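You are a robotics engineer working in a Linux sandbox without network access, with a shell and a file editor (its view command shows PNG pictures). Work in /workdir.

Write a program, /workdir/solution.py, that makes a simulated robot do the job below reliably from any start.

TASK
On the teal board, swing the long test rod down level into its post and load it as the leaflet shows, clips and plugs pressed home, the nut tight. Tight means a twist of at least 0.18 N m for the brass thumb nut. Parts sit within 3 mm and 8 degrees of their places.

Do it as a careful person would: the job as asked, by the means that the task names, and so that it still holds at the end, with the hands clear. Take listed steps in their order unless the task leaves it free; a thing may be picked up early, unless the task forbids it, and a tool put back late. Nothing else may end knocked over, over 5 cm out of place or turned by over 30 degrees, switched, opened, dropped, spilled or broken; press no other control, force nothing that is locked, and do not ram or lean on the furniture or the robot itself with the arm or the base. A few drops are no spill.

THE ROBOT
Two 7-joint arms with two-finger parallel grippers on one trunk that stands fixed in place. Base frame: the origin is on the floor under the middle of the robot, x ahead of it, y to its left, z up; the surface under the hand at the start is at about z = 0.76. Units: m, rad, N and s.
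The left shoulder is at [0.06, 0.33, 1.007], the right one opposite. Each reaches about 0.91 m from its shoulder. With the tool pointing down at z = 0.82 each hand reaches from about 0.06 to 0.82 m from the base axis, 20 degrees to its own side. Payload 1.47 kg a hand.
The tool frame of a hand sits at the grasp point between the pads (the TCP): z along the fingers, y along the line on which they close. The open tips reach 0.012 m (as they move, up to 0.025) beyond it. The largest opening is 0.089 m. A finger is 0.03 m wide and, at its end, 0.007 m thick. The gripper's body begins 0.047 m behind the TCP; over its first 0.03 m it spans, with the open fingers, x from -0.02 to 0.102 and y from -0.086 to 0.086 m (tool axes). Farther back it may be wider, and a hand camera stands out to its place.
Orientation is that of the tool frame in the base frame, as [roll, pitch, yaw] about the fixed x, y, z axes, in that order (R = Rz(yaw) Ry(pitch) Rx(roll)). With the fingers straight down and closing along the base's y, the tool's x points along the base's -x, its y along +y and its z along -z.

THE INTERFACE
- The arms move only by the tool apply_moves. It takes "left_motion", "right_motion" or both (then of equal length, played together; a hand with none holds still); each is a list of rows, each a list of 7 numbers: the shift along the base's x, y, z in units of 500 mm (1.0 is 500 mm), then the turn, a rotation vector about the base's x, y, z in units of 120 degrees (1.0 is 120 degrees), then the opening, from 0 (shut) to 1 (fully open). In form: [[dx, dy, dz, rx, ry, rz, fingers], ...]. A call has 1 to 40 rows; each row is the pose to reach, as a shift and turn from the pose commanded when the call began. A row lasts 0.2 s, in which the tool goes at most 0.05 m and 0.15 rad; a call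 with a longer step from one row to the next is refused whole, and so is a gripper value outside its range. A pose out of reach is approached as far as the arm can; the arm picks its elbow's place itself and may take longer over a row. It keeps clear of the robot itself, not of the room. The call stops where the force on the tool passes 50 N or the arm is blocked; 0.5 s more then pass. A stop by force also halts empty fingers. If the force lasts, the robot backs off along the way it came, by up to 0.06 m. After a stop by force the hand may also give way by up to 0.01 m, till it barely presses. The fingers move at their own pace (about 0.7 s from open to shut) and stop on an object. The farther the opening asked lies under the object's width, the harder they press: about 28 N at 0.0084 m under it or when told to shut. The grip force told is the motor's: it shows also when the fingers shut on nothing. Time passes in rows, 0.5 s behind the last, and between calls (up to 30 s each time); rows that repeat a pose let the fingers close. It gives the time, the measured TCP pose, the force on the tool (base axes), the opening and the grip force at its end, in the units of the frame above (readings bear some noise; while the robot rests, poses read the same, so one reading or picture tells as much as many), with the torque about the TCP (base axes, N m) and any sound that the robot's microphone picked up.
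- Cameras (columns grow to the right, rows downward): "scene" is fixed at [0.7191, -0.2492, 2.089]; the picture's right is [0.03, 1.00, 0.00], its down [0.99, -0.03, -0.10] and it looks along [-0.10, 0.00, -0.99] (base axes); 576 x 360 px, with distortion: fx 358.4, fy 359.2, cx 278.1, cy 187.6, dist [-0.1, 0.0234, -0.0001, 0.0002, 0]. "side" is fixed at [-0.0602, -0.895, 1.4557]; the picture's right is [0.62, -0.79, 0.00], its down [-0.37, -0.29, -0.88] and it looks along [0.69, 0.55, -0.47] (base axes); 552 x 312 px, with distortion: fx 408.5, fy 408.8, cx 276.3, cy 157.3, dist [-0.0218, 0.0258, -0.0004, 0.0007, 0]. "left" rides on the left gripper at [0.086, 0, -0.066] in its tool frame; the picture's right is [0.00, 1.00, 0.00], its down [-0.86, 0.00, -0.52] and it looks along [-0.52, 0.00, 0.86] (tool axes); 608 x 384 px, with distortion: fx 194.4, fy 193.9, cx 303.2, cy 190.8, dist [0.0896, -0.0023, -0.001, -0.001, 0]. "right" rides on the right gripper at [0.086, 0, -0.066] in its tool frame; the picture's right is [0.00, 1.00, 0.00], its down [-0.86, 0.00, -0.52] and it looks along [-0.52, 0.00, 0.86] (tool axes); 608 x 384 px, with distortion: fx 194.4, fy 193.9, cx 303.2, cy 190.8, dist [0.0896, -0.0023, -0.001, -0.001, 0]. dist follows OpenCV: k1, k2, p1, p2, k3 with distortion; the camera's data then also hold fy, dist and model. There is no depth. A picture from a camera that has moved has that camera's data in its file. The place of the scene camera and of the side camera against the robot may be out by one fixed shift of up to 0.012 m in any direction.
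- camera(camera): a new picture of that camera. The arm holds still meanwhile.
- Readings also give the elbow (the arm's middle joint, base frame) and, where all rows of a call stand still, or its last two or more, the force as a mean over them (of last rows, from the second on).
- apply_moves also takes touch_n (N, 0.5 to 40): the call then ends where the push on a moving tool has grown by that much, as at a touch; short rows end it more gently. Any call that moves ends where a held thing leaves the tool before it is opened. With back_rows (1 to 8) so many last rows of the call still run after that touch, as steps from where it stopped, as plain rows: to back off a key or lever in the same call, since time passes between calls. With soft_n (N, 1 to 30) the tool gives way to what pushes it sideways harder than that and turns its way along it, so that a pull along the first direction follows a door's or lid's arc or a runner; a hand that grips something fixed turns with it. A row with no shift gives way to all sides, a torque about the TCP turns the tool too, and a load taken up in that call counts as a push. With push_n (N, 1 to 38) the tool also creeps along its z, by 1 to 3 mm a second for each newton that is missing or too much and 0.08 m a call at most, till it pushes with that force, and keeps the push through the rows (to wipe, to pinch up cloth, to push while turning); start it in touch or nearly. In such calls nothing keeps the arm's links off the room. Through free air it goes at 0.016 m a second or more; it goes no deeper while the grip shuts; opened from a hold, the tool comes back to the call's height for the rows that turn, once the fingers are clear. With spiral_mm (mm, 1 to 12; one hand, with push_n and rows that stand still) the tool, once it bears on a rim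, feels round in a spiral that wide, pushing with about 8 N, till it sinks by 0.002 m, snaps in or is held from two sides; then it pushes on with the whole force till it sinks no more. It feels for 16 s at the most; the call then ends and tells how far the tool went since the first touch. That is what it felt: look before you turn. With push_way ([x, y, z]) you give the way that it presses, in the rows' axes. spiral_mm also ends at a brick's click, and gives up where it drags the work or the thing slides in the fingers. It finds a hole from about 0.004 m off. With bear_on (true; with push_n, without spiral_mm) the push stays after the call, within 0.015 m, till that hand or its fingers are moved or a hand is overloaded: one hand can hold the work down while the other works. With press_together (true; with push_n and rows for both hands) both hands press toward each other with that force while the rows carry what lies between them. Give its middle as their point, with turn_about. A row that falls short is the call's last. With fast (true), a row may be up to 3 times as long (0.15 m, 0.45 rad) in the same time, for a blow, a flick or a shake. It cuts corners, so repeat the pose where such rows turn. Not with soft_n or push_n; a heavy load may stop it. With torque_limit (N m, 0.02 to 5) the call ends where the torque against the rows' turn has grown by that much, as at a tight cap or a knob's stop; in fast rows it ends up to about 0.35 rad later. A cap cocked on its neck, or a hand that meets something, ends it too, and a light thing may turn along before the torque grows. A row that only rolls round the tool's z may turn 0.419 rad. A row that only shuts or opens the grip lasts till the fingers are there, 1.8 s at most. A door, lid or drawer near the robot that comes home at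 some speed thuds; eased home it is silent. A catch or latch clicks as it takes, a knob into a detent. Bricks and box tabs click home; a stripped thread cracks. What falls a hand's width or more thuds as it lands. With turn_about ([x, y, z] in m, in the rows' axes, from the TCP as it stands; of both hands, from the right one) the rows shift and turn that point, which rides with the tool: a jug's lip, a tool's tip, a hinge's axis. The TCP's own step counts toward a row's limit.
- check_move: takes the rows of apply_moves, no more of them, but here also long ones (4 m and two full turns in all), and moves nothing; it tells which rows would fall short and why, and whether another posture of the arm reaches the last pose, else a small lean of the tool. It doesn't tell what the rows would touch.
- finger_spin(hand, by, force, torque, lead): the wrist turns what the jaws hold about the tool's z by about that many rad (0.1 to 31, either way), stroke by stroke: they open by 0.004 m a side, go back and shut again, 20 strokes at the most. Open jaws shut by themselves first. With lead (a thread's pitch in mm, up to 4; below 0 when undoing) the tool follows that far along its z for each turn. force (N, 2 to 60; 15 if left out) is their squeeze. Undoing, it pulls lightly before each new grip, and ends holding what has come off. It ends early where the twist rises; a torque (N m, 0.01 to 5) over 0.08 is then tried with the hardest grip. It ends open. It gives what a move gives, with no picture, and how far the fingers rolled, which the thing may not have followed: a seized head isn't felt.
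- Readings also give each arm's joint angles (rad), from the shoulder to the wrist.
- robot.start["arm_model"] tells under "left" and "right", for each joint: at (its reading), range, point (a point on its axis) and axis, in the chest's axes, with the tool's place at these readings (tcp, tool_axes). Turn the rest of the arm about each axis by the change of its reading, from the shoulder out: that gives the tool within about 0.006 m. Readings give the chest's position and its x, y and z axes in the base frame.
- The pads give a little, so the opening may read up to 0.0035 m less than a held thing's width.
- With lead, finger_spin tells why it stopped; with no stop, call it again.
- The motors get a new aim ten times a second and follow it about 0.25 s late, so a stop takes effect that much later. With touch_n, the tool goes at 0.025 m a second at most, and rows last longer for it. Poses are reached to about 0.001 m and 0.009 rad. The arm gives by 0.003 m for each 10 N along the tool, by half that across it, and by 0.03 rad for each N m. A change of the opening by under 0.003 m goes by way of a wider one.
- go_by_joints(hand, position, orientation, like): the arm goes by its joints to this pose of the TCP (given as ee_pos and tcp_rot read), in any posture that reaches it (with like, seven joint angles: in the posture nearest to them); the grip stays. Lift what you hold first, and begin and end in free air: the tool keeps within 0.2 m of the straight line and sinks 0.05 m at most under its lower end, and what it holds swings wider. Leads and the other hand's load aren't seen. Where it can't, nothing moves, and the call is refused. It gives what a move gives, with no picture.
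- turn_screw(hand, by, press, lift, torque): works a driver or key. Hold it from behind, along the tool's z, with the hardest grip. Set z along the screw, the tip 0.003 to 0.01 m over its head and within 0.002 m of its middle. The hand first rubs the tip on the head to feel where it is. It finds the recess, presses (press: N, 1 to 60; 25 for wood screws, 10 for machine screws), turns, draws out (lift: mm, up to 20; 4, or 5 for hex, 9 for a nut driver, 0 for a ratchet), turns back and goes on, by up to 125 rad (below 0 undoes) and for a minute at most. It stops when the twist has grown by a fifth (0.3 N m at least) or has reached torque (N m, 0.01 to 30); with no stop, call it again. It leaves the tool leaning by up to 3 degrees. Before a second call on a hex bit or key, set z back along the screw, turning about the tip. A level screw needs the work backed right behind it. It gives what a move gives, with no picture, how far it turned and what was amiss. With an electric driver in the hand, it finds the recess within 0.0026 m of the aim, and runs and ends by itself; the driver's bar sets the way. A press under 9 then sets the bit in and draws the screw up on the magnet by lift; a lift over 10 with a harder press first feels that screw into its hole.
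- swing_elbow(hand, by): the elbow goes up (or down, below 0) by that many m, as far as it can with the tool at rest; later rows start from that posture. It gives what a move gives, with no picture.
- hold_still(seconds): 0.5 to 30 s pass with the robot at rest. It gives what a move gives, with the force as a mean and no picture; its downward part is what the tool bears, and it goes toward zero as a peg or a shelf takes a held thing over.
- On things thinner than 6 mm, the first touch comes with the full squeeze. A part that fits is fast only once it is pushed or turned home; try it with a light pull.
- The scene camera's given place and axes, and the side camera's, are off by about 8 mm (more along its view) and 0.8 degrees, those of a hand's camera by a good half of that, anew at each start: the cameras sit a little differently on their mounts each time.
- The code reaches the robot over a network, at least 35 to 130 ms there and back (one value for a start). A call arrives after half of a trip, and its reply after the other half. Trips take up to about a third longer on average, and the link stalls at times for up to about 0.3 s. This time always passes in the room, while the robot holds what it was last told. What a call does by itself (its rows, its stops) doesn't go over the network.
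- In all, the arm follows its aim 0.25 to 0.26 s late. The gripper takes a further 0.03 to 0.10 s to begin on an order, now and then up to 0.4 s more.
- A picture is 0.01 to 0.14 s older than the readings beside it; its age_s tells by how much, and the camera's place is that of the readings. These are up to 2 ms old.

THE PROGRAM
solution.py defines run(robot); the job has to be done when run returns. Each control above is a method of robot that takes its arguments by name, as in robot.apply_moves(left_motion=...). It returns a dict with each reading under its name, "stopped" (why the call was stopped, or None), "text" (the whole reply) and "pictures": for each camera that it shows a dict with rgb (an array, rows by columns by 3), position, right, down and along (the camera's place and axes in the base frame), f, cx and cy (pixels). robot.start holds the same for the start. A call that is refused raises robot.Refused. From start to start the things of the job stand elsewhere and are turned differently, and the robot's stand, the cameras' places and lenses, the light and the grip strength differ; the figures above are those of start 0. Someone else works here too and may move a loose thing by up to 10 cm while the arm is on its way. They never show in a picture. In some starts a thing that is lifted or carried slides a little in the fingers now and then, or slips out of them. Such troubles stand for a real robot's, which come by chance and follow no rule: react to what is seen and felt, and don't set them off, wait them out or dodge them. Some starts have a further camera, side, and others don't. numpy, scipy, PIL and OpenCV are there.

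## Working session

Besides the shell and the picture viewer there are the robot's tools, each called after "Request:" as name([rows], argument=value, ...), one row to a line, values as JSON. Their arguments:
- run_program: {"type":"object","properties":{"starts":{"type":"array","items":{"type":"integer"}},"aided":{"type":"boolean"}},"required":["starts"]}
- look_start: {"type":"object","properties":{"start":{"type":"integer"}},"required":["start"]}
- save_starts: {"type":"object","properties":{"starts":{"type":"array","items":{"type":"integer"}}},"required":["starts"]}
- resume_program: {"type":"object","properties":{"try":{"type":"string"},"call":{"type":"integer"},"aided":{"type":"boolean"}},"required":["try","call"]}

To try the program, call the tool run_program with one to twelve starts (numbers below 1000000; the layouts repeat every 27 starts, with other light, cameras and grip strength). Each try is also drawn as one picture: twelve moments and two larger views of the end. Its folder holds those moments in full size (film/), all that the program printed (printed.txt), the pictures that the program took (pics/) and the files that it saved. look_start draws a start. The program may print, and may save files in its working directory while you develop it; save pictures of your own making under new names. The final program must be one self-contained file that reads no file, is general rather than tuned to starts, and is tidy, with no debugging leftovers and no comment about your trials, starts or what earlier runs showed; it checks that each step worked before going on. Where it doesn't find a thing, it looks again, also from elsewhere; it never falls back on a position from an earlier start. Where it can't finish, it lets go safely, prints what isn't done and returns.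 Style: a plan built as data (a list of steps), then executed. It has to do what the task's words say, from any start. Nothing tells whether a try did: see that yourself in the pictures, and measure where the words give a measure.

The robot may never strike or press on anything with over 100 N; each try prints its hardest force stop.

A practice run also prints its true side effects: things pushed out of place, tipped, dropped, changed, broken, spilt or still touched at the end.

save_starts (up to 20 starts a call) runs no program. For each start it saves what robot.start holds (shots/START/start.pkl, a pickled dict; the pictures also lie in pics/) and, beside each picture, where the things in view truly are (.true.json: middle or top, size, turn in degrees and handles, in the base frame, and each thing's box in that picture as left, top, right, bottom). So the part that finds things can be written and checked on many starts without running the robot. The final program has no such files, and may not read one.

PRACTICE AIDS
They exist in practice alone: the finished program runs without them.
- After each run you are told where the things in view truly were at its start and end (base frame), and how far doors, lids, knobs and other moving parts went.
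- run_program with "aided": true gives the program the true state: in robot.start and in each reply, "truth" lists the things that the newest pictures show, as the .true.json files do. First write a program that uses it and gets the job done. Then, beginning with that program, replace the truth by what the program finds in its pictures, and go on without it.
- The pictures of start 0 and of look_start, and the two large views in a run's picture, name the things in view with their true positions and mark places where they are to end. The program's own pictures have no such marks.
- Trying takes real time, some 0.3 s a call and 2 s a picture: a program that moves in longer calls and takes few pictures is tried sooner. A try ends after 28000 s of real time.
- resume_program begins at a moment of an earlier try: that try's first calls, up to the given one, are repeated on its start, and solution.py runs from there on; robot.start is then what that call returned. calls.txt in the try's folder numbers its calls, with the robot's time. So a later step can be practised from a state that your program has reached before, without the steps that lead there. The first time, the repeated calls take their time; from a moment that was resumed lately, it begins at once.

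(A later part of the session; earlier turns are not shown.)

```bash
cd /workdir; cat dev/s1_geo.py dev/s2_arm.py
```

```text
import contextlib
import functools
import itertools
import re

import cv2
import numpy as np
from scipy import ndimage
from scipy.spatial.transform import Rotation

MM = 0.001
X, Y, Z = np.eye(3)
TABLE, BOARD_TOP = 0.760, 0.772


class Trouble(Exception):
    """A step did not work out; it may be tried again."""


# ---------------------------------------------------------------- poses and boxes

def unit(v):
    v = np.asarray(v, float)
    return v / np.linalg.norm(v, axis=-1, keepdims=True)


def rotation(vector):
    return cv2.Rodrigues(np.asarray(vector, float))[0]


def rotvec(R):
    return Rotation.from_matrix(R[:3, :3]).as_rotvec()


def pose(p=(0, 0, 0), R=None):
    T = np.eye(4)
    T[:3, 3] = p
    if R is not None:
        T[:3, :3] = R
    return T


def turn(axis, degrees):
    return pose(R=rotation(np.asarray(axis) * np.radians(degrees)))


def inverse(T):
    return pose(-T[:3, :3].T @ T[:3, 3], T[:3, :3].T)


def apply(T, points):
    return np.asarray(points, float) @ T[:3, :3].T + T[:3, 3]


def shifted(T, by):
    return pose(by) @ T


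def nudged(T, twist):
    """T moved by twist[:3] and turned about its own origin by twist[3:], in the parent's axes."""
    return pose(T[:3, 3] + twist[:3], rotation(twist[3:]) @ T[:3, :3])


def offset(A, B):
    """The twist that takes pose A to pose B."""
    return np.r_[B[:3, 3] - A[:3, 3], rotvec(B[:3, :3] @ A[:3, :3].T)]


def apart(A, B):
    """Distance (m) and angle (degrees) between two poses."""
    d = offset(A, B)
    return np.linalg.norm(d[:3]), np.degrees(np.linalg.norm(d[3:]))


def finer(path, step):
    """A path with poses put in between, so that none is more than a step (m) or 0.13 rad from the next."""
    out = list(path[:1])
    for A, B in zip(path, path[1:]):
        d = offset(A, B)
        count = int(max(np.linalg.norm(d[:3]) / step, np.linalg.norm(d[3:]) / 0.13) - 0.01) + 1
        out += [nudged(A, d * i / count) for i in range(1, count + 1)]
    return out


def axes_from(z, y):
    z = unit(z)
    y = unit(y - z * (z @ y))
    return np.column_stack([np.cross(y, z), y, z])


def attitude(yaw, lean=0.0):
    """Tool pointing down. At yaw 0 the camera is on the robot's side; lean > 0 raises the camera."""
    return turn(Z, yaw) @ turn(Y, lean + 180)


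def box(x, y, z, frame=None):
    """A box given by its extents in mm, as a matrix that maps the unit cube onto it."""
    lo, hi = np.sort(np.array([x, y, z], float) * MM).T
    B = pose((lo + hi) / 2, np.diag((hi - lo) / 2))
    return B if frame is None else frame @ B


def beam(a, b, half):
    along = unit(b - a)
    R = axes_from(along, Y if abs(along[1]) < 0.9 else X)
    return pose((a + b) / 2, R * [half, half, np.linalg.norm(b - a) / 2])


def gaps(first, second, within=0.05):
    """Clearance between every pair of boxes (separating axes), capped at `within`."""
    first, second = np.asarray(first), np.asarray(second)
    out = np.full((len(first), len(second)), within)
    middles, halves = ([B[:, :3, 3] for B in (first, second)], [np.abs(B[:, :3, :3]).sum(-1) for B in (first, second)])
    near = np.ones(out.shape, bool)
    for k in range(3):
        near &= np.abs(middles[0][:, k, None] - middles[1][:, k]) - halves[0][:, k, None] - halves[1][:, k] < within
    i, j = np.nonzero(near)
    if len(i):
        a, b = first[i, :3, :3].swapaxes(1, 2), second[j, :3, :3].swapaxes(1, 2)
        ua, ub = unit(a), unit(b)
        lines = np.concatenate([ua, ub, np.cross(ua[:, :, None], ub[:, None]).reshape(-1, 9, 3)], 1)
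        lines /= np.maximum(np.linalg.norm(lines, axis=2, keepdims=True), 1e-6)
        spread = np.abs(lines @ np.concatenate([a, b], 1).swapaxes(1, 2)).sum(2)
        gap = np.abs(lines @ (middles[0][i] - middles[1][j])[..., None])[..., 0] - spread
        out[i, j] = np.minimum(np.where(spread > 1e-5, gap, -1).max(1), within)
    return out


def room(groups, boxes, within):
    """The least clearance of every box in equal groups of boxes, capped at `within`."""
    flat = groups.reshape(-1, 4, 4)
    pieces = [gaps(flat[i:i + 400], boxes, within).min(1) for i in range(0, len(flat), 400)]
    return np.concatenate(pieces + [[]]).reshape(groups.shape[:2])

# ---------------------------------------------------------------- the robot

FULL_OPENING = 0.089
MARGIN = 0.014
LOADED_STEP = 0.015
CAMERA_MOUNT = pose([0.0865, 0, -0.0658], axes_from([-0.5171, 0, 0.8559], np.array([-0.8559, 0, -0.5171])))


def tip_reach(opening):
    """How far the finger tips reach beyond the TCP; they swing forward as they close."""
    return np.sqrt(0.055 ** 2 - (opening / 2 - 0.009) ** 2) - 0.0299


def hand_boxes(opening):
    """The hand in its tool frame: two finger tips, eight more pieces of the fingers, then body, wrist and camera."""
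    w, t = opening / 2 / MM, tip_reach(opening) / MM
    pieces = [(15.5, 0, 7.3, 0, 12), (15.5, 0, 13, 12, 38), (15.5, 0, 18, 38, 50), (15.5, 2, 29, 50, 68),
              (8, 15, 54 - 0.27 * w, 56, 90)]
    fingers = [box((-half, half), (s * (w + inner), s * (w + outer)), (t - far, t - near))
               for half, inner, outer, near, far in pieces for s in (1, -1)]
    return np.array(fingers + [
        box((-22, 30), (-53, 53), (-80, -47)), box((-34, 36), (-53, 53), (-150, -80)),
        box((-38, 38), (-53, 38), (-180, -150)), box((-38, 38), (-38, 38), (-285, -180)),
        box((-56, -28), (-18, 18), (-121, -80)), box((-18, 18), (-13, 13), (-32, -1), CAMERA_MOUNT),
        beam(np.array([0.035, 0, -0.123]), np.array([0.088, 0, -0.089]), 0.006)])


class Chain:
    """Kinematics of one arm, from the model that the robot gives."""

    def __init__(self, start, side):
        model = start["arm_model"][side]
        chest = pose(start["chest position"], np.array(start["chest axes"]).T)
        self.zero = np.array(model["at"])
        self.low, self.high = np.array(model["range"]).T
        self.points = apply(chest, model["point"])
        self.axes = unit(model["axis"]) @ chest[:3, :3].T
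        tool_axes = Rotation.from_matrix(np.array(model["tool_axes"]).T).as_matrix()
        self.tool = chest @ pose(model["tcp"], tool_axes)
        self.column = box((-80, 80), (-80, 80), (-400, 75), pose(self.points[0]))

    def forward(self, q):
        T, points, axes = np.eye(4), np.empty((7, 3)), np.empty((7, 3))
        for i, angle in enumerate(q - self.zero):
            points[i], axes[i] = T[:3, :3] @ self.points[i] + T[:3, 3], T[:3, :3] @ self.axes[i]
            R = rotation(self.axes[i] * angle)
            T = T @ pose(self.points[i] - R @ self.points[i], R)
        return T @ self.tool, points, axes

    def solve(self, goal, q, upright=0.0, rounds=25, endless_roll=False):
        """Joint angles near q that reach the goal, or None; `upright` pulls the elbow to the top."""
        slack = np.r_[np.zeros(6), 9.0 * endless_roll]
        low, high = self.low - slack, self.high + slack
        for _ in range(rounds):
            T, points, axes = self.forward(q)
            miss = np.r_[goal[:3, 3] - T[:3, 3], 0.3 * cv2.Rodrigues(goal[:3, :3] @ T[:3, :3].T)[0][:, 0]]
            size = np.linalg.norm(miss)
            if size < 5e-4:
                return q
            J = np.vstack([np.cross(axes, T[:3, 3] - points).T, 0.3 * axes.T])
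            pull = -upright * min(1.0, size * 20) * q * [0, 0, 1, 0, 0, 0, 0]
            for _ in range(2):
                step = pull + J.T @ np.linalg.solve(J @ J.T + 2e-4 * np.eye(6), miss - J @ pull)
                jammed = ((q <= low + 1e-6) & (step < 0)) | ((q >= high - 1e-6) & (step > 0))
                if not jammed.any():
                    break
                J = J * ~jammed
            q = np.clip(q + step / max(1.0, np.abs(step).max() / 0.5), low, high)
        return None

    def posture(self, goal):
        """The elbow-up posture for a tool pose, or None if there is none well inside the joint ranges."""
        wrist = goal[:3, 3] - 0.247 * goal[:3, 2] - self.points[0]
        if np.linalg.norm(wrist) > 0.74:
            return None
        q = np.array([np.arctan2(wrist[1], wrist[0]) * self.axes[0, 2], -0.1, 0, 2.0, 0, 1.0, 0])
        T, _, axes = self.forward(q)
        q[6] = rotvec(goal[:3, :3] @ T[:3, :3].T) @ axes[6]
        q = self.solve(goal, q, upright=0.5, rounds=30, endless_roll=True)
        if q is None:
            return None
        q[6] = (q[6] + np.pi) % (2 * np.pi) - np.pi
        return q if self.slack(q) > 0 else None

    def track(self, path, q):
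        """The postures that the arm goes through along a path, or None if it comes near the end of its range."""
        postures = []
        for T in path:
            q = self.solve(T, q, upright=0.5)
            if q is None or self.slack(q) < -0.1:
                return None
            postures.append(q)
        return postures

    def slack(self, q):
        """How far (rad) a posture lies inside the range in which the arm follows rows well."""
        return min(np.minimum(q - self.low, self.high - q).min() - 0.22, q[3] - 0.6, q[5] - 0.25, 0.9 - abs(q[2]))

    def link_boxes(self, q):
        _, p, axes = self.forward(q)
        bend = p[4] + unit(axes[4] * np.sign(axes[4] @ (p[3] - p[4]))) * 0.2
        return np.array([beam(p[6], p[4], 0.05), beam(p[4] - 0.25 * (bend - p[4]), bend, 0.06),
                         beam(bend, p[3], 0.065)])


class Hold:
    """A part in a hand: its pose in the tool's frame, its width between the pads, and whether that pose is only rough."""

    def __init__(self, part, T, width, rough):
        self.part, self.T, self.width, self.rough = part, T, width, rough


class Arm:
    """One arm: its readings, straight moves, and planned travel among obstacles."""

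    def __init__(self, robot, side, obstacles):
        self.robot, self.side, self.obstacles = robot, side, obstacles
        self.chain = Chain(robot.start, side)
        self.sign = 1 if side == "left" else -1
        self.home = pose([0.24, 0.46 * self.sign, 1.06]) @ attitude(90 * self.sign)
        self.reply = dict(robot.start, stopped=None)
        self.order = FULL_OPENING
        self.hold = None
        self.trail, self.failures = [], []
        self.clicks = 0

    def read(self, name):
        return np.array(self.reply[f"{self.side}_{name}"])

    @property
    def tool(self):
        return pose(self.read("ee_pos"), Rotation.from_euler("xyz", self.read("tcp_rot")).as_matrix())

    @property
    def opening(self):
        return float(self.read("opening"))

    @property
    def parked(self):
        return apart(self.tool, self.home)[0] < 0.03

    @property
    def emptied(self):
        """Whether the last move ended with nothing between the fingers."""
        return self.opening < 0.003 or "left the" in (self.reply["stopped"] or "")

    def body(self):
        """Boxes round the whole arm, with room to spare, for the other arm to keep away from."""
        q = self.read("joint angles")
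        joints = self.chain.forward(q)[1]
        return np.concatenate([self.tool @ hand_boxes(self.opening), self.chain.link_boxes(q), [beam(joints[0], joints[3], 0.09)]])

    def rows(self, twists, **options):
        """Run rows given as twists from the commanded pose; returns why they stopped, if they did."""
        scale = np.repeat([0.5, np.radians(120)], 3)
        fingers = float(np.clip(self.order / FULL_OPENING, 0, 1))
        rows = [(np.asarray(twist) / scale).tolist() + [fingers] for twist in twists]
        self.reply = self.robot.apply_moves(**{f"{self.side}_motion": rows}, **options)
        self.clicks += bool(re.search("heard:.*(snap|click)", self.reply["text"]))
        return self.reply["stopped"]

    def push(self, force, seconds=0.6, **options):
        """Press straight down."""
        self.rows([np.zeros(6)] * round(seconds / 0.2), push_n=force, push_way=[0, 0, -1], **options)

    def follow(self, path, rest=0, **options):
        """Run a list of closely spaced poses that begins at the present one."""
        while len(path) > 1:
            far = [i for i, T in enumerate(path) if i > 34 or apart(path[0], T)[1] > 150]
            count = far[0] if far else len(path)
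            twists = [offset(path[0], T) for T in path[1:count]]
            stopped = self.rows(twists + twists[-1:] * (rest if count == len(path) else 0), **options)
            if stopped:
                return stopped
            path = path[count - 1:]
        return None

    def straight(self, goal, step=0.04, rest=0, **options):
        return self.follow(finer([self.tool, goal], step), rest, **options)

    def settle(self, goal, within=0.3 * MM):
        """Take out what is left between the measured pose and the goal."""
        for _ in range(4):
            distance, angle = apart(self.tool, goal)
            if distance < within and angle < 0.3:
                break
            self.straight(goal, rest=3)

    def fingers(self, opening):
        self.order = opening
        self.rows([np.zeros(6)] * 3)

    def prepare(self, opening):
        """Open or shut the empty fingers, after leaving any place where they would meet something."""
        if abs(opening - self.order) < MM:
            return
        boxes = self.obstacles(self)
        swept = np.concatenate([hand_boxes(size)[:10] for size in np.linspace(self.opening, opening, 5)])
        if gaps(self.tool @ swept, boxes).min() < 0.008:
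            ways = [path for path, _ in self.exits(self.tool, self.read("joint angles"), boxes, self.way_back())
                    if gaps(path[-1] @ swept, boxes).min() > 0.008]
            if not ways or self.follow(ways[0], rest=1):
                raise Trouble(f"no room for the {self.side} fingers")
        self.fingers(opening)

    def clearance(self, T, q, boxes):
        """The least gap between the boxes and the hand, with its load, and with its arm if a posture is given."""
        mine = [T @ hand_boxes(self.opening)]
        mine += [T @ self.hold.T @ self.hold.part.solids] if self.hold else []
        mine += [] if q is None else [self.chain.link_boxes(q)]
        return gaps(np.concatenate(mine), boxes).min()

    def sweep(self, A, qa, B, qb):
        """Poses and postures from A to B along a straight line in joint space."""
        ends = [offset(self.chain.forward(q)[0], T) for q, T in ((qa, A), (qb, B))]
        count = max(1, int(max(apart(A, B)[0] / 0.04, apart(A, B)[1] / 8)))
        while True:
            shares = np.linspace(0, 1, count + 1)
            joints = [qa + (qb - qa) * s for s in shares]
            path = [nudged(self.chain.forward(q)[0], ends[0] * (1 - s) + ends[1] * s)
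                    for q, s in zip(joints, shares)]
            steps = np.array([apart(a, b) for a, b in zip(path, path[1:])]).max(0) / [0.045, 8.0]
            if steps.max() <= 1:
                return path, joints
            count = int(count * steps.max()) + 1

    def way_back(self):
        return finer([self.tool, self.trail[-1]], 0.04)[1:] + self.trail[-2::-1] if self.trail else []

    def exits(self, T, q, boxes, trail=()):
        """Ways out of a pose into free air, short ones first, as (path, posture at its end)."""
        here = self.clearance(T, q, boxes)
        ways = [Z, -T[:3, 2], unit(Z - T[:3, 2] - 1.5 * X), unit(0.3 * Z - X), unit(2 * Z + Y), unit(2 * Z - Y), unit(2 * Z + X)]
        stride = 0.008 if self.hold else 0.025
        paths = [[shifted(T, way * stride * i) for i in range(1, 17)] for way in ways] + [list(trail)]
        found = [([T], q)] if here >= MARGIN else []
        for path in paths:
            at = q
            for i, step in enumerate(path, 1):
                at = self.chain.solve(step, at)
                gap = -1 if at is None else self.clearance(step, at, boxes)
                if gap < min(0.6 * MARGIN, here - 0.5 * MM):
                    break
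                if (i % 3 == 2 or i == len(path)) and gap >= MARGIN:
                    found.append(([T] + path[:i], at))
        return sorted(found, key=lambda item: len(item[0]))

    @staticmethod
    def pairs(ways_out, ways_in):
        return sorted(itertools.product(ways_out, ways_in), key=lambda ab: len(ab[0][0]) + len(ab[1][0]))

    def crossing(self, ways_out, ways_in, boxes, tries):
        """The shortest free path made of a way out, a sweep of the joints, and a way in."""
        for (out, qa), (back, qb) in self.pairs(ways_out, ways_in)[:tries]:
            path, joints = self.sweep(out[-1], qa, back[-1], qb)
            checks = list(zip(path, joints)) + [(nudged(a, offset(a, b) / 2), None) for a, b in zip(path, path[1:])]
            shuffled = np.random.default_rng(0).permutation(len(checks))
            if all(self.clearance(*checks[i], boxes) >= MARGIN for i in shuffled):
                return out[:-1] + path + back[-2::-1]
        return None

    def passable(self, path, q, boxes):
        """Whether the arm can follow a path from a posture without meeting anything."""
        postures = self.chain.track(path, q)
        return postures is not None and all(self.clearance(T, q, boxes) > 0.6 * MARGIN for T, q in zip(path, postures))

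    def route(self, goal, preferred):
        """A free path to the goal, or None: a preferred one, a direct one, or one by a high pose on the arm's own side."""
        q_goal = self.chain.posture(goal)
        if q_goal is None:
            return None
        boxes, start = self.obstacles(self), self.tool
        ways_out, ways_in = self.exits(start, self.read("joint angles"), boxes, self.way_back()), self.exits(goal, q_goal, boxes)
        for (out, qa), (back, qb) in self.pairs(ways_out[:2], ways_in[:2])[::3] if preferred else ():
            for path in itertools.islice(preferred(self.sweep(out[-1], qa, back[-1], qb)[0], (qa, qb), boxes), 12):
                if self.passable(path, qa, boxes):
                    return out[:-1] + path + back[-2::-1]
        path = self.crossing(ways_out, ways_in, boxes, 80)
        for place, yaw in itertools.product([(0.28, 0.22, 1.08), (0.36, 0.38, 1.14), (0.40, 0.1, 1.16)], (120, 200, 60, 270)):
            if path or not ways_out or not ways_in:
                break
            hub = pose(np.multiply(place, [1, self.sign, 1])) @ attitude(yaw * self.sign)
            via = [([hub], self.chain.posture(hub))]
            if via[0][1] is not None:
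                first = self.crossing(ways_out, via, boxes, 25)
                last = first and self.crossing(via, ways_in, boxes, 25)
                path = last and first + last[1:]
        return path

    def travel(self, goal, rest=3, preferred=None):
        for _ in range(2):
            path = self.route(goal, preferred)
            if path is None:
                self.failures.append(goal)
                raise Trouble(f"no free way for the {self.side} hand")
            stopped = self.follow(finer(path, LOADED_STEP) if self.hold else path, rest)
            self.trail = path[:1 + int(np.argmin([sum(apart(T, self.tool) * np.array([1, 0.003])) for T in path]))]
            if stopped:
                self.failures += [] if self.hold and self.emptied else [goal]
                raise Trouble(f"the {self.side} hand was stopped on its way: {stopped}")
            distance, angle = apart(self.tool, goal)
            if distance < 0.008 and angle < 3:
                return
        self.failures.append(goal)
        raise Trouble(f"the {self.side} hand fell short of its goal")
```

```bash
cd /workdir; cat dev/s5_parts.py dev/s8_grasp.py
```

```text
UPRIGHT, ON_SIDE, ON_END = [np.eye(4)], [turn(X, 90)], [turn(Y, 90)]


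class Part:
    """A loose part. Its frame has the origin under its middle, x along its length and z up as it is fitted.

    holds: where fingers may grip it, as (turn of the closing line from y, width, half length, heights), in mm.
    seat: its place in the board's frame. entry: how far (mm) it goes in from the first touch.
    rests: the ways in which it can be put down. push: the force (N) that presses it home.
    proud: how far (mm) above its seat the hand may leave it, to be pressed home from above.
    """

    def __init__(self, name, colour, shape, holds=(), seat=None, entry=0, rests=UPRIGHT, push=0, proud=0):
        self.name, self.colour, self.shape, self.holds = name, colour, shape, holds
        self.seat, self.entry, self.rests, self.push, self.proud = seat, entry * MM, rests, push, proud * MM
        self.is_round = len(shape.boxes) == 0
        self.turns = np.array([turn(Z, a) for a in range(0, 360, 15 if self.is_round else 180)])
        rounded = [C @ turn(Z, a) @ np.diag([0.97, 0.42, 1, 1]) for C in shape.tubes for a in (0, 45, 90, 135)]
        self.solids = np.reshape(list(shape.boxes) + rounded, (-1, 4, 4))
        self.middle = (shape.hull.max(0) + shape.hull.min(0)) / 2
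        self.bulk = self.solids[np.argmax(np.abs(np.linalg.det(self.solids))), :3, 3]

    def overturned(self, T):
        """The pose in which its bulk is where it is in T, but the other way up."""
        return T @ pose(self.bulk) @ turn(X, 180) @ pose(-self.bulk)

    def differ(self, A, B):
        """Distance (m) and angle (degrees) between two of its poses, its symmetry allowed for."""
        cosine = A[:3, 2] @ B[:3, 2] if self.is_round else min(A[:3, 2] @ B[:3, 2], abs(A[:3, 0] @ B[:3, 0]))
        return np.linalg.norm(apply(A, self.middle) - apply(B, self.middle)), np.degrees(np.arccos(min(1.0, cosine)))


def seat(x, y, z):
    return pose(np.array([x, y, z]) * MM) @ turn(Z, 90)


def bore(diameter, height):
    """The two rims of a hole along z."""
    return [("ring", tube(diameter, (0, height)) @ turn(X, flip)) for flip in (0, 180)]


def disc(name, colour, diameter, height, z, entry):
    shape = Shape(tubes=[tube(diameter, (0, height))], loops=bore(9, height))
    holds = [(a, diameter, 1, (0, height)) for a in range(0, 180, 15)]
    return Part(name, colour, shape, holds, seat(20, 145, z), entry, UPRIGHT + ON_SIDE)


POST = Part("rest post", BLUE,
            Shape([block((14, 8), (0, 0), (0, 14)), block((21.7, 17.6), (0, 0), (14, 69))]
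                  + [box(about(21.7), (s * 3, s * 8.8), (69, 81.5)) for s in (1, -1)], rounding=0.5),
            [(0, 17.6, 10, (55, 75)), (90, 21.7, 8, (55, 75))], seat(20, 75, 779), 14, ON_SIDE + ON_END, push=12)
LEVEL = Part("bubble level", ORANGE_AND_LIME,
             Shape([box(about(44), about(15.7), (12, 18))]
                   + [box(about(20), (s * 3.8, s * 7.85), (0, 12)) for s in (1, -1)]
                   + [box((s * 16, s * 22), about(15.7), (18, 29)) for s in (1, -1)],
                   [tube(10.2, about(32), 0, (0, 0, 23.3))], rounding=0.7),
             [(0, 15.7, 10, (5, 18)), (90, 44, 7, (13, 28))], seat(20, 5, 853.3), 12, UPRIGHT + ON_SIDE, push=12)
SADDLE = Part("weight saddle", None,
              Shape([box(about(28), about(22), (17, 25))] + [box(about(28), (s * 2.35, s * 11), (0, 17)) for s in (1, -1)],
                    [tube(7.7, (25, 69.5))], rounding=0.4),
              [(0, 22, 13, (4, 25)), (90, 28, 10, (14, 25))], seat(20, 145, 849), 17, UPRIGHT + ON_SIDE + ON_END, push=12)
LARGE = disc("large weight", slate, 52, 12, 874, 44.5)
MEDIUM = disc("medium weight", RED, 40, 10.5, 886, 32.5)
SMALL = disc("small weight", GREEN, 29.6, 10, 896.5, 22)
WEIGHTS = [LARGE, MEDIUM, SMALL]
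NUT = Part("thumb nut", BRASS, Shape(tubes=[tube(25.6, (3.5, 14)), tube(16, (0, 3.5))], loops=bore(8.5, 14)),
           [(a, 25.5, 1, (3.5, 14)) for a in range(0, 180, 15)], seat(20, 145, 906.5), 12, UPRIGHT + ON_SIDE, proud=6.9)
PLUG = Part("power plug", RED,
            Shape([box(about(27.5), about(12.5), (12.3, 36))]
                  + [box((s * 3, s * 9), about(2.8), (0, 12.3)) for s in (1, -1)], rounding=1.2),
            [(0, 12.5, 12, (14, 35)), (90, 27.5, 5, (14, 35))], seat(-20, -165, 780), 12, ON_SIDE, push=25, proud=4.5)
PARTS = [POST, LEVEL, SADDLE, LARGE, MEDIUM, SMALL, NUT, PLUG]
POST_IN_HOLDER = seat(30, -260, 773)
ROD_END = Part("test rod", None, Shape([box((-2, 2), (222, 303), (-8, 8))] + ROD_BOXES[-2:]))


# ---------------------------------------------------------------- choosing grasps

FINGER_PLAY = 5 * MM
STAGING = [(-88, 0), (-88, 40), (-88, -40), (-88, 140), (-88, -140), (0, 270), (-15, -270), (95, 270)]
ROOM_WANTED = np.repeat([1.2, 2, 3, 4, 5], [2, 2, 4, 2, 7]) * MM


class Grasp:
    """The tool's pose in a part's frame, the width between the pads, and how poor a hold it is.

    Grasps of one kind differ only by the part's symmetry. In a rough one the part may turn as the fingers shut.
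    """

    def __init__(self, tool, width, cost, kind, rough=False):
        self.tool, self.width, self.cost, self.kind, self.rough = tool, width, cost, kind, rough


@functools.lru_cache(None)
def grasps(part):
    found = []
    for heading, width, half, heights in part.holds:
        width, reach = width * MM, tip_reach(width * MM)
        patch = np.array([(u, 0, z - np.mean(heights)) for u in np.linspace(-half, half, 7)
                          for z in np.linspace(*heights, 15)]) * MM
        for lean, across, depth in itertools.product(range(-180, 180, 15), (0, -5, 5, -9, 9, -12, 12, -15, 15), (0, 2, 3.5, 5, 7, 10, 14)):
            tool = attitude(0, lean) @ pose([across * MM, 0, depth * MM - reach])
            x, _, z = apply(inverse(tool), patch).T
            cover = np.mean((np.abs(x) < 14.5 * MM) & (z < reach - 0.5 * MM) & (z > reach - 36 * MM))
            if cover < 0.3:
                continue
            cost = 3 * (1 - cover) + abs(across) / 10 + abs(depth - 7) / 30
            for flip in (0, 180):
                placed = pose([0, 0, np.mean(heights) * MM]) @ turn(Z, heading + flip) @ tool
                found.append(Grasp(placed, width, cost, (0 if part.is_round else heading + flip, lean, across, depth)))
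    palm = hand_boxes(0)[10:]
    free = {g.kind: None for g in found}
    for g in found:
        if free[g.kind] is None:
            free[g.kind] = gaps(g.tool @ palm, part.solids, 0.01).min() > 3 * MM
    return [g for g in found if free[g.kind]]


def rough_grasps(part, T):
    """Pinches with a level closing line, in any direction, across a part as it lies."""
    found, points = [], apply(T, part.shape.hull)
    for kind in itertools.product(range(0, 360, 12), range(-72, 73, 12), (0, -6, 6, -11, 11), (2, 5, 9, 15)):
        R = attitude(*kind[:2])
        (x, y, z), (x0, _, z0) = apply(inverse(R), points).T, apply(inverse(R) @ T, part.bulk)
        x0, tip = x0 + kind[2] * MM, z0 + kind[3] * MM
        swept, held = (np.abs(x - x0) < 0.017) & (z < tip + 0.001), (np.abs(x - x0) < 0.013) & (z < tip - 0.002)
        if held.mean() > 0.25 and np.ptp(y[held]) > np.ptp(y[swept]) - 0.003 and z.min() > tip - 0.06:
            width = np.ptp(y[swept])
            tool = inverse(T) @ R @ pose([x0, y[swept].min() + width / 2, tip - tip_reach(width)])
            found.append(Grasp(tool, round(width / 0.002) * 0.002, 3 * (1 - held.mean()) + abs(kind[2]) / 10 + 40 * width, kind, True))
    return found


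def lean_cost(rise):
    """The cost of a tool's lean, from the upward part of its z axis."""
    return (np.degrees(np.arccos(np.clip(-rise, -1, 1))) / 45) ** 2


def crowding(tools, width, boxes, ways, play=FINGER_PLAY):
    """For each tool pose, the cost of what stands near the hand as it comes in along the ways; inf where it would hit."""
    tools = np.reshape(tools, (-1, 4, 4))
    shut, wide = hand_boxes(width), hand_boxes(width + 2 * play)
    spare = np.full((len(tools), len(shut)), 0.02)
    for hand, back in [(shut, 0.0), (wide, 0.0), (wide, 0.02), (wide, 0.05)]:
        live = spare.min(1) > 0
        moved = tools[live].copy()
        moved[:, :3, 3] += back * (np.broadcast_to(ways, (len(tools), 3)))[live]
        spare[live] = np.minimum(spare[live], room(moved[:, None] @ hand, boxes, 0.013) - ROOM_WANTED)
    cost = np.clip(1 - spare[:, 2:].min(1) / 0.008, 0, 1) + 0.3 * np.clip(1 - spare[:, :2].min(1) / 0.002, 0, 1)
    return np.where(spare.min(1) > 0, cost, np.inf)


def strain(arm, tool, way, boxes):
    """The cost of the arm's posture at a tool pose and a little way back from it; inf if it has none."""
    cost = 0.0
    for T in (tool, shifted(tool, 0.06 * way)):
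        q = arm.chain.posture(T)
        if q is None or gaps(arm.chain.link_boxes(q), boxes).min() < 0.01:
            return np.inf
        cost = max(cost, 3 * max(0.0, 0.35 - arm.chain.slack(q)) + max(0.0, q[3] - 2.5) * 2)
    return cost + sum(2.5 for T in arm.failures if (np.array(apart(T, tool)) < [0.065, 20]).all())


class Carry:
    """A way to move a part: which arm, which grasp, and the pose in which it is set down."""

    def __init__(self, cost, arm, grasp, goal):
        self.cost, self.arm, self.grasp, self.goal = cost, arm, grasp, goal


def plan_carry(arms, part, start, goals, boxes, limit, options=None):
    """The cheapest carry of a part from its pose to any one of the goal poses, or None if all cost more than the limit."""
    options = options or grasps(part)
    tools = np.array([g.tool for g in options])
    goals = np.array(goals)
    rise_first, rise_last = tools[:, :3, 2] @ start[2, :3], (np.unique(goals[:, 2, :3].round(3), axis=0) @ tools[:, :3, 2].T).min(0)
    base = np.array([g.cost for g in options]) + 0.5 * lean_cost(rise_first) + lean_cost(rise_last)
    order = np.argsort(base, kind="stable")
    order = order[np.maximum(rise_first, rise_last)[order] < -0.2]
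    best, endings = Carry(limit, None, None, None), {}

    def ending(arm, grasp):
        key = (arm.side, grasp.kind)
        if key not in endings:
            if grasp.kind not in endings:
                ends = goals @ grasp.tool
                ends = ends[ends[:, 2, 2] < max(-0.2, ends[:, 2, 2].min() + 1e-3)]
                endings[grasp.kind] = ends, crowding(ends, grasp.width, boxes, Z) + lean_cost(ends[:, 2, 2])
            ends, costs = endings[grasp.kind]
            natural = ends[:, :2, 0] @ unit(ends[0, :2, 3] - arm.chain.points[0, :2])
            costs = costs + 0.2 * (1 - natural)
            endings[key] = (np.inf, None)
            for i in np.argsort(costs):
                if costs[i] < endings[key][0]:
                    endings[key] = min(endings[key], (costs[i] + strain(arm, ends[i], Z, boxes), ends[i]), key=lambda e: e[0])
        return endings[key]

    for first in range(0, len(order), 60):
        batch = order[first:first + 60]
        if base[batch[0]] >= best.cost:
            break
        for width in {options[i].width for i in batch}:
            group = [i for i in batch if options[i].width == width]
            picks = start @ tools[group]
            for i, pick, crowd in zip(group, picks, crowding(picks, width, boxes, -picks[:, :3, 2])):
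                for arm in arms if base[i] + crowd < best.cost else ():
                    cost, end = ending(arm, options[i])
                    cost += options[i].cost + 0.5 * lean_cost(pick[2, 2]) + crowd
                    cost += 0.5 * np.linalg.norm(pick[:2, 3] - arm.chain.points[0, :2])
                    if cost < best.cost:
                        cost += strain(arm, pick, -pick[:3, 2], boxes)
                    if cost < best.cost:
                        best = Carry(cost, arm, options[i], end @ inverse(options[i].tool))
    return best if best.arm else None


def free_spots(board, boxes):
    """The two places on the board that have most room for putting a part down."""
    places = [apply(board, [x * MM, y * MM, BOARD_TOP]) for x, y in STAGING]
    free = [gaps([pose(p + 0.04 * Z, np.eye(3) * [1e-3, 1e-3, 0.032])], boxes, 0.07).min() for p in places]
    return [places[i] for i in np.argsort(np.negative(free), kind="stable")[:2]]


def put_down(part, board, spot, rests):
    """Poses in which a part lies on a spot in one of the rests, at every 30 degrees of yaw."""
    poses = [pose(spot) @ turn(Z, yaw) @ T @ pose(-part.middle) for T in rests
             for yaw in range(0, 30 if part.is_round and abs(T[2, 2]) > 0.99 else 180 if T[2, 2] > 0.99 else 360, 30)]
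    return resting(part, board, np.array(poses))


def alike(part, poses):
    """All the poses that differ from these only by the part's symmetry."""
    return (np.reshape(poses, (-1, 1, 4, 4)) @ part.turns).reshape(-1, 4, 4)


def plan_move(arms, part, start, board, boxes):
    """The first carry on a part's way to its seat (None if no hand can get a hold), and whether it ends there."""
    seats = alike(part, shifted(board @ part.seat, part.proud * Z))
    direct = plan_carry(arms, part, start, seats, boxes, 9.0)
    if direct and direct.cost < 4.5:
        return direct, True
    best, total = direct, direct.cost + 1 if direct else 16.0
    rests = part.rests + (UPRIGHT if start[2, 2] > 0.999 and part.rests[0] is not UPRIGHT[0] else [])
    spots = free_spots(board, boxes)
    for spot, rest in itertools.product(spots, rests):
        stops = put_down(part, board, spot, [rest])
        if plan_carry(arms, part, start, alike(part, stops), boxes, total - 1.5) is None:
            continue
        for stop in stops:
            onward = plan_carry(arms, part, stop, seats, boxes, min(9.0, total - 1.2))
            first = onward and plan_carry(arms, part, start, alike(part, stop), boxes, total - onward.cost)
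            if first:
                best, total = first, first.cost + onward.cost
        if best is not direct:
            break
    spot = max(spots, key=lambda p: np.linalg.norm(p - start[:3, 3]))
    as_found = put_down(part, board, spot, [pose(R=start[:3, :3])])
    best = best or plan_carry(arms, part, start, alike(part, put_down(part, board, spot, rests)), boxes, 12.0)
    best = best or plan_carry(arms, part, start, alike(part, as_found), boxes, 12.0)
    best = best or plan_carry(arms, part, start, alike(part, as_found), boxes, 12.0, rough_grasps(part, start))
    return best, best is not None and best is direct


def costs_to(source, costs):
    """For each cell of a grid, the cost of the cheapest chain of neighbouring cells to the source cell."""
    total = np.full(costs.shape, np.inf)
    total[source] = 0
    for _ in range(2 * sum(costs.shape)):
        total = np.minimum(total, costs + ndimage.minimum_filter(total, footprint=ndimage.generate_binary_structure(3, 1)))
    return total


def downhill(total, cell):
    """The cells from one of them to the source of costs_to."""
    chain = [cell]
    while total[chain[-1]] > 0:
        near = np.clip(chain[-1] + np.int32([X, Y, Z, -X, -Y, -Z]), 0, np.subtract(total.shape, 1))
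        chain.append(min(map(tuple, near), key=total.__getitem__))
    return chain


def fall_risk(board, points):
    """How bad it would be if a part fell from each point: worse from high up, by the table's edge and in cramped places."""
    x, y, _ = np.moveaxis(apply(inverse(board), points), -1, 0)
    cramped = ramp(x, -0.03, 0.03) * ramp(np.abs(y + 0.04), 0.23, 0.18) + ramp(x, 0.11, 0.16)
    return (np.abs(points[..., 2] - ground(board, points)) + 0.02) * (1 + 4 * ramp(x, -0.09, -0.16) + 2 * cramped)


def free_shifts(arm, T, q, shifts, mine, boxes):
    """By which of the shifts a tool pose stays within the arm's reach, with room for the forearm and for the hand's boxes."""
    nodes, which = np.unique(np.round(shifts / 0.045) * 0.045, axis=0, return_inverse=True)
    found = [arm.chain.track([shifted(T, node)], q) for node in nodes]
    solids = np.array([np.r_[T @ mine, shifted(arm.chain.link_boxes((there or [q])[0])[:2], -node)] for there, node in zip(found, nodes)])
    solids, reached = solids[which.ravel()], np.array([bool(there) for there in found])[which.ravel()]
    solids[..., :3, 3] += shifts[:, None]
    return reached & (room(solids, boxes, MARGIN).min(1) > 0.9 * MARGIN)


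def low_ways(arm, board, swept, postures, boxes):
    """Paths with the ends and the turn of a swept one, on which the held part stays low over open ground; the best first.

    The hand keeps its first attitude up to a place with room to turn, and its last one from there on.
    """
    first, last, load = swept[0], swept[-1], apply(arm.hold.T, arm.hold.part.middle)
    yaw = sum(offset(A, B)[5] for A, B in zip(swept, swept[1:]))
    tilt = rotvec(rotation(-yaw * Z) @ last[:3, :3] @ first[:3, :3].T)
    turning = np.array([pose(R=rotation(share * yaw * Z) @ rotation(share * tilt) @ first[:3, :3]) @ pose(-load)
                        for share in np.linspace(0, 1, int((abs(yaw) + np.linalg.norm(tilt)) / 0.12) + 2)])
    mine = np.concatenate([hand_boxes(arm.opening), arm.hold.T @ arm.hold.part.solids])
    ends = np.array([apply(T, load) for T in (first, last)])
    span = np.abs(ends[1] - ends[0])
    size = np.where(span > 0.01, span / np.maximum(np.round(span / LOADED_STEP), 1), LOADED_STEP)
    low, high = np.minimum(ends.min(0) - 0.07, [board[0, 3] - 0.12, 1, 0]), ends.max(0) + [0.03, 0.07, 0.1]
    low[2] = TABLE + 0.02
    axes = [a + d * np.arange(np.ceil((lo - a) / d), (hi - a) / d) for a, d, lo, hi in zip(ends[0], size, low, high)]
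    grid = np.stack(np.meshgrid(*axes, indexing="ij"), -1)
    risk, fields = fall_risk(board, grid), []
    for T, q, end in zip((first, last), postures, ends):
        free = free_shifts(arm, T, q, grid.reshape(-1, 3) - end, mine, boxes).reshape(risk.shape)
        fields.append(costs_to(tuple(np.argmin(np.abs(axis - c)) for axis, c in zip(axes, end)), np.where(free, risk, np.inf)))
    total = fields[0] + fields[1] + len(turning) * risk
    for _ in range(1500):
        cell = np.unravel_index(np.argmin(total), total.shape)
        if total[cell] == np.inf:
            return
        total[cell], turned = np.inf, shifted(turning, grid[cell])
        if all(room(turned[::stride, None] @ mine, boxes, MARGIN).min() > 0.9 * MARGIN for stride in (5, 1)):
            there, onward = ([shifted(T, grid[c]) for c in downhill(field, cell)[1:-1]] for field, T in zip(fields, turning[[0, -1]]))
            yield [first, *there[::-1], *turned, *onward, last]
            total[np.linalg.norm(grid - grid[cell], axis=-1) < 0.06] = np.inf


def choose(arms, options, width, boxes, play=FINGER_PLAY):
    """Of options (cost, tool poses to pass through), the one that suits an arm best: (arm, tool poses)."""
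    best = (np.inf, None, None)
    for cost, tools in sorted(options, key=lambda option: option[0]):
        if cost >= best[0]:
            break
        tools = np.array(tools)
        cost += crowding(tools, width, boxes, -tools[:, :3, 2], play).max()
        for arm in arms if cost < best[0] else ():
            total = cost + max(strain(arm, T, -T[:3, 2], boxes) for T in tools)
            total += 0.5 * np.linalg.norm(tools[0, :2, 3] - arm.chain.points[0, :2]) + 0.3 * arm.parked
            if total < best[0] and (np.abs(np.diff([arm.chain.posture(T) for T in tools], axis=0)) < 0.8).all():
                best = (total, arm, tools)
    if best[1] is None:
        raise Trouble("no arm can get there")
    return best[1:]


def plan_drag(arms, part, start, board, boxes):
    """An arm, and tool poses in which its shut finger tips bear on a part and draw it to where there is more room."""
    bulk, hull = apply(start, part.bulk), apply(start, part.shape.hull)
    corners = np.array([[a * 0.013, b * 0.005, tip_reach(0)] for a, b in SIGNS])
    touches, costs = [], []
    for yaw, lean, roll, nearer in itertools.product(range(0, 360, 10), range(-80, 81, 10), range(-60, 61, 15), (0, 0.009)):
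        R = attitude(yaw, lean) @ turn(X, roll)
        tips, point = apply(R, corners), bulk - nearer * R[:3, 2] * [1, 1, 0]
        free = open_share(point[None], point + 0.1 * Z, start @ part.solids)[0]
        if free < 0.97:
            touches.append(pose(point + 0.1 * (1 - free) * Z - tips[tips[:, 2] < tips[:, 2].min() + MM].mean(0)) @ R)
            costs.append(0.3 * lean_cost(R[2, 2]) + 100 * nearer)
    touches = np.array(touches)
    costs = np.array(costs) + crowding(touches, 0.0, boxes, -touches[:, :3, 2], 0.0)

    def gain(shift):
        steps = [shift * share for share in np.linspace(0, 1, 8)]
        heights = [ground(board, hull + step).max() for step in steps]
        bumps = min(gaps(shifted(start, step + 0.003 * Z) @ part.solids, boxes).min() for step in steps[1:])
        if np.diff(heights).max() > 0 or bumps < -0.002 or apply(inverse(board), bulk + shift)[0] < -0.15:
            return 0.0
        foot = (bulk + shift) * [1, 1, 0] + Z * ground(board, bulk + shift)
        near = [boxes[(boxes[:, 2, 3] + np.abs(boxes[:, 2, :3]).sum(1)) > foot[2] + height] for height in (0.004, 0.04)]
        return sum(gaps([beam(foot, foot + 0.15 * Z, MM)], group, most).min() for group, most in zip(near, (0.03, 0.09)))
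    shifts = [length * rotation(Z * angle) @ X for length in (0.03, 0.055, 0.08) for angle in np.arange(16) * np.pi / 8]
    for shift in sorted(shifts, key=gain, reverse=True)[:12]:
        options = [(costs[i], [shifted(touches[i], shift * share) for share in (0, 0.33, 0.67, 1)])
                   for i in np.argsort(costs)[:400] if costs[i] < np.inf]
        with contextlib.suppress(Trouble):
            return choose(arms, options if gain(shift) else [], 0.0, boxes, 0.0)
    raise Trouble(f"no hand can get at the {part.name}")
```

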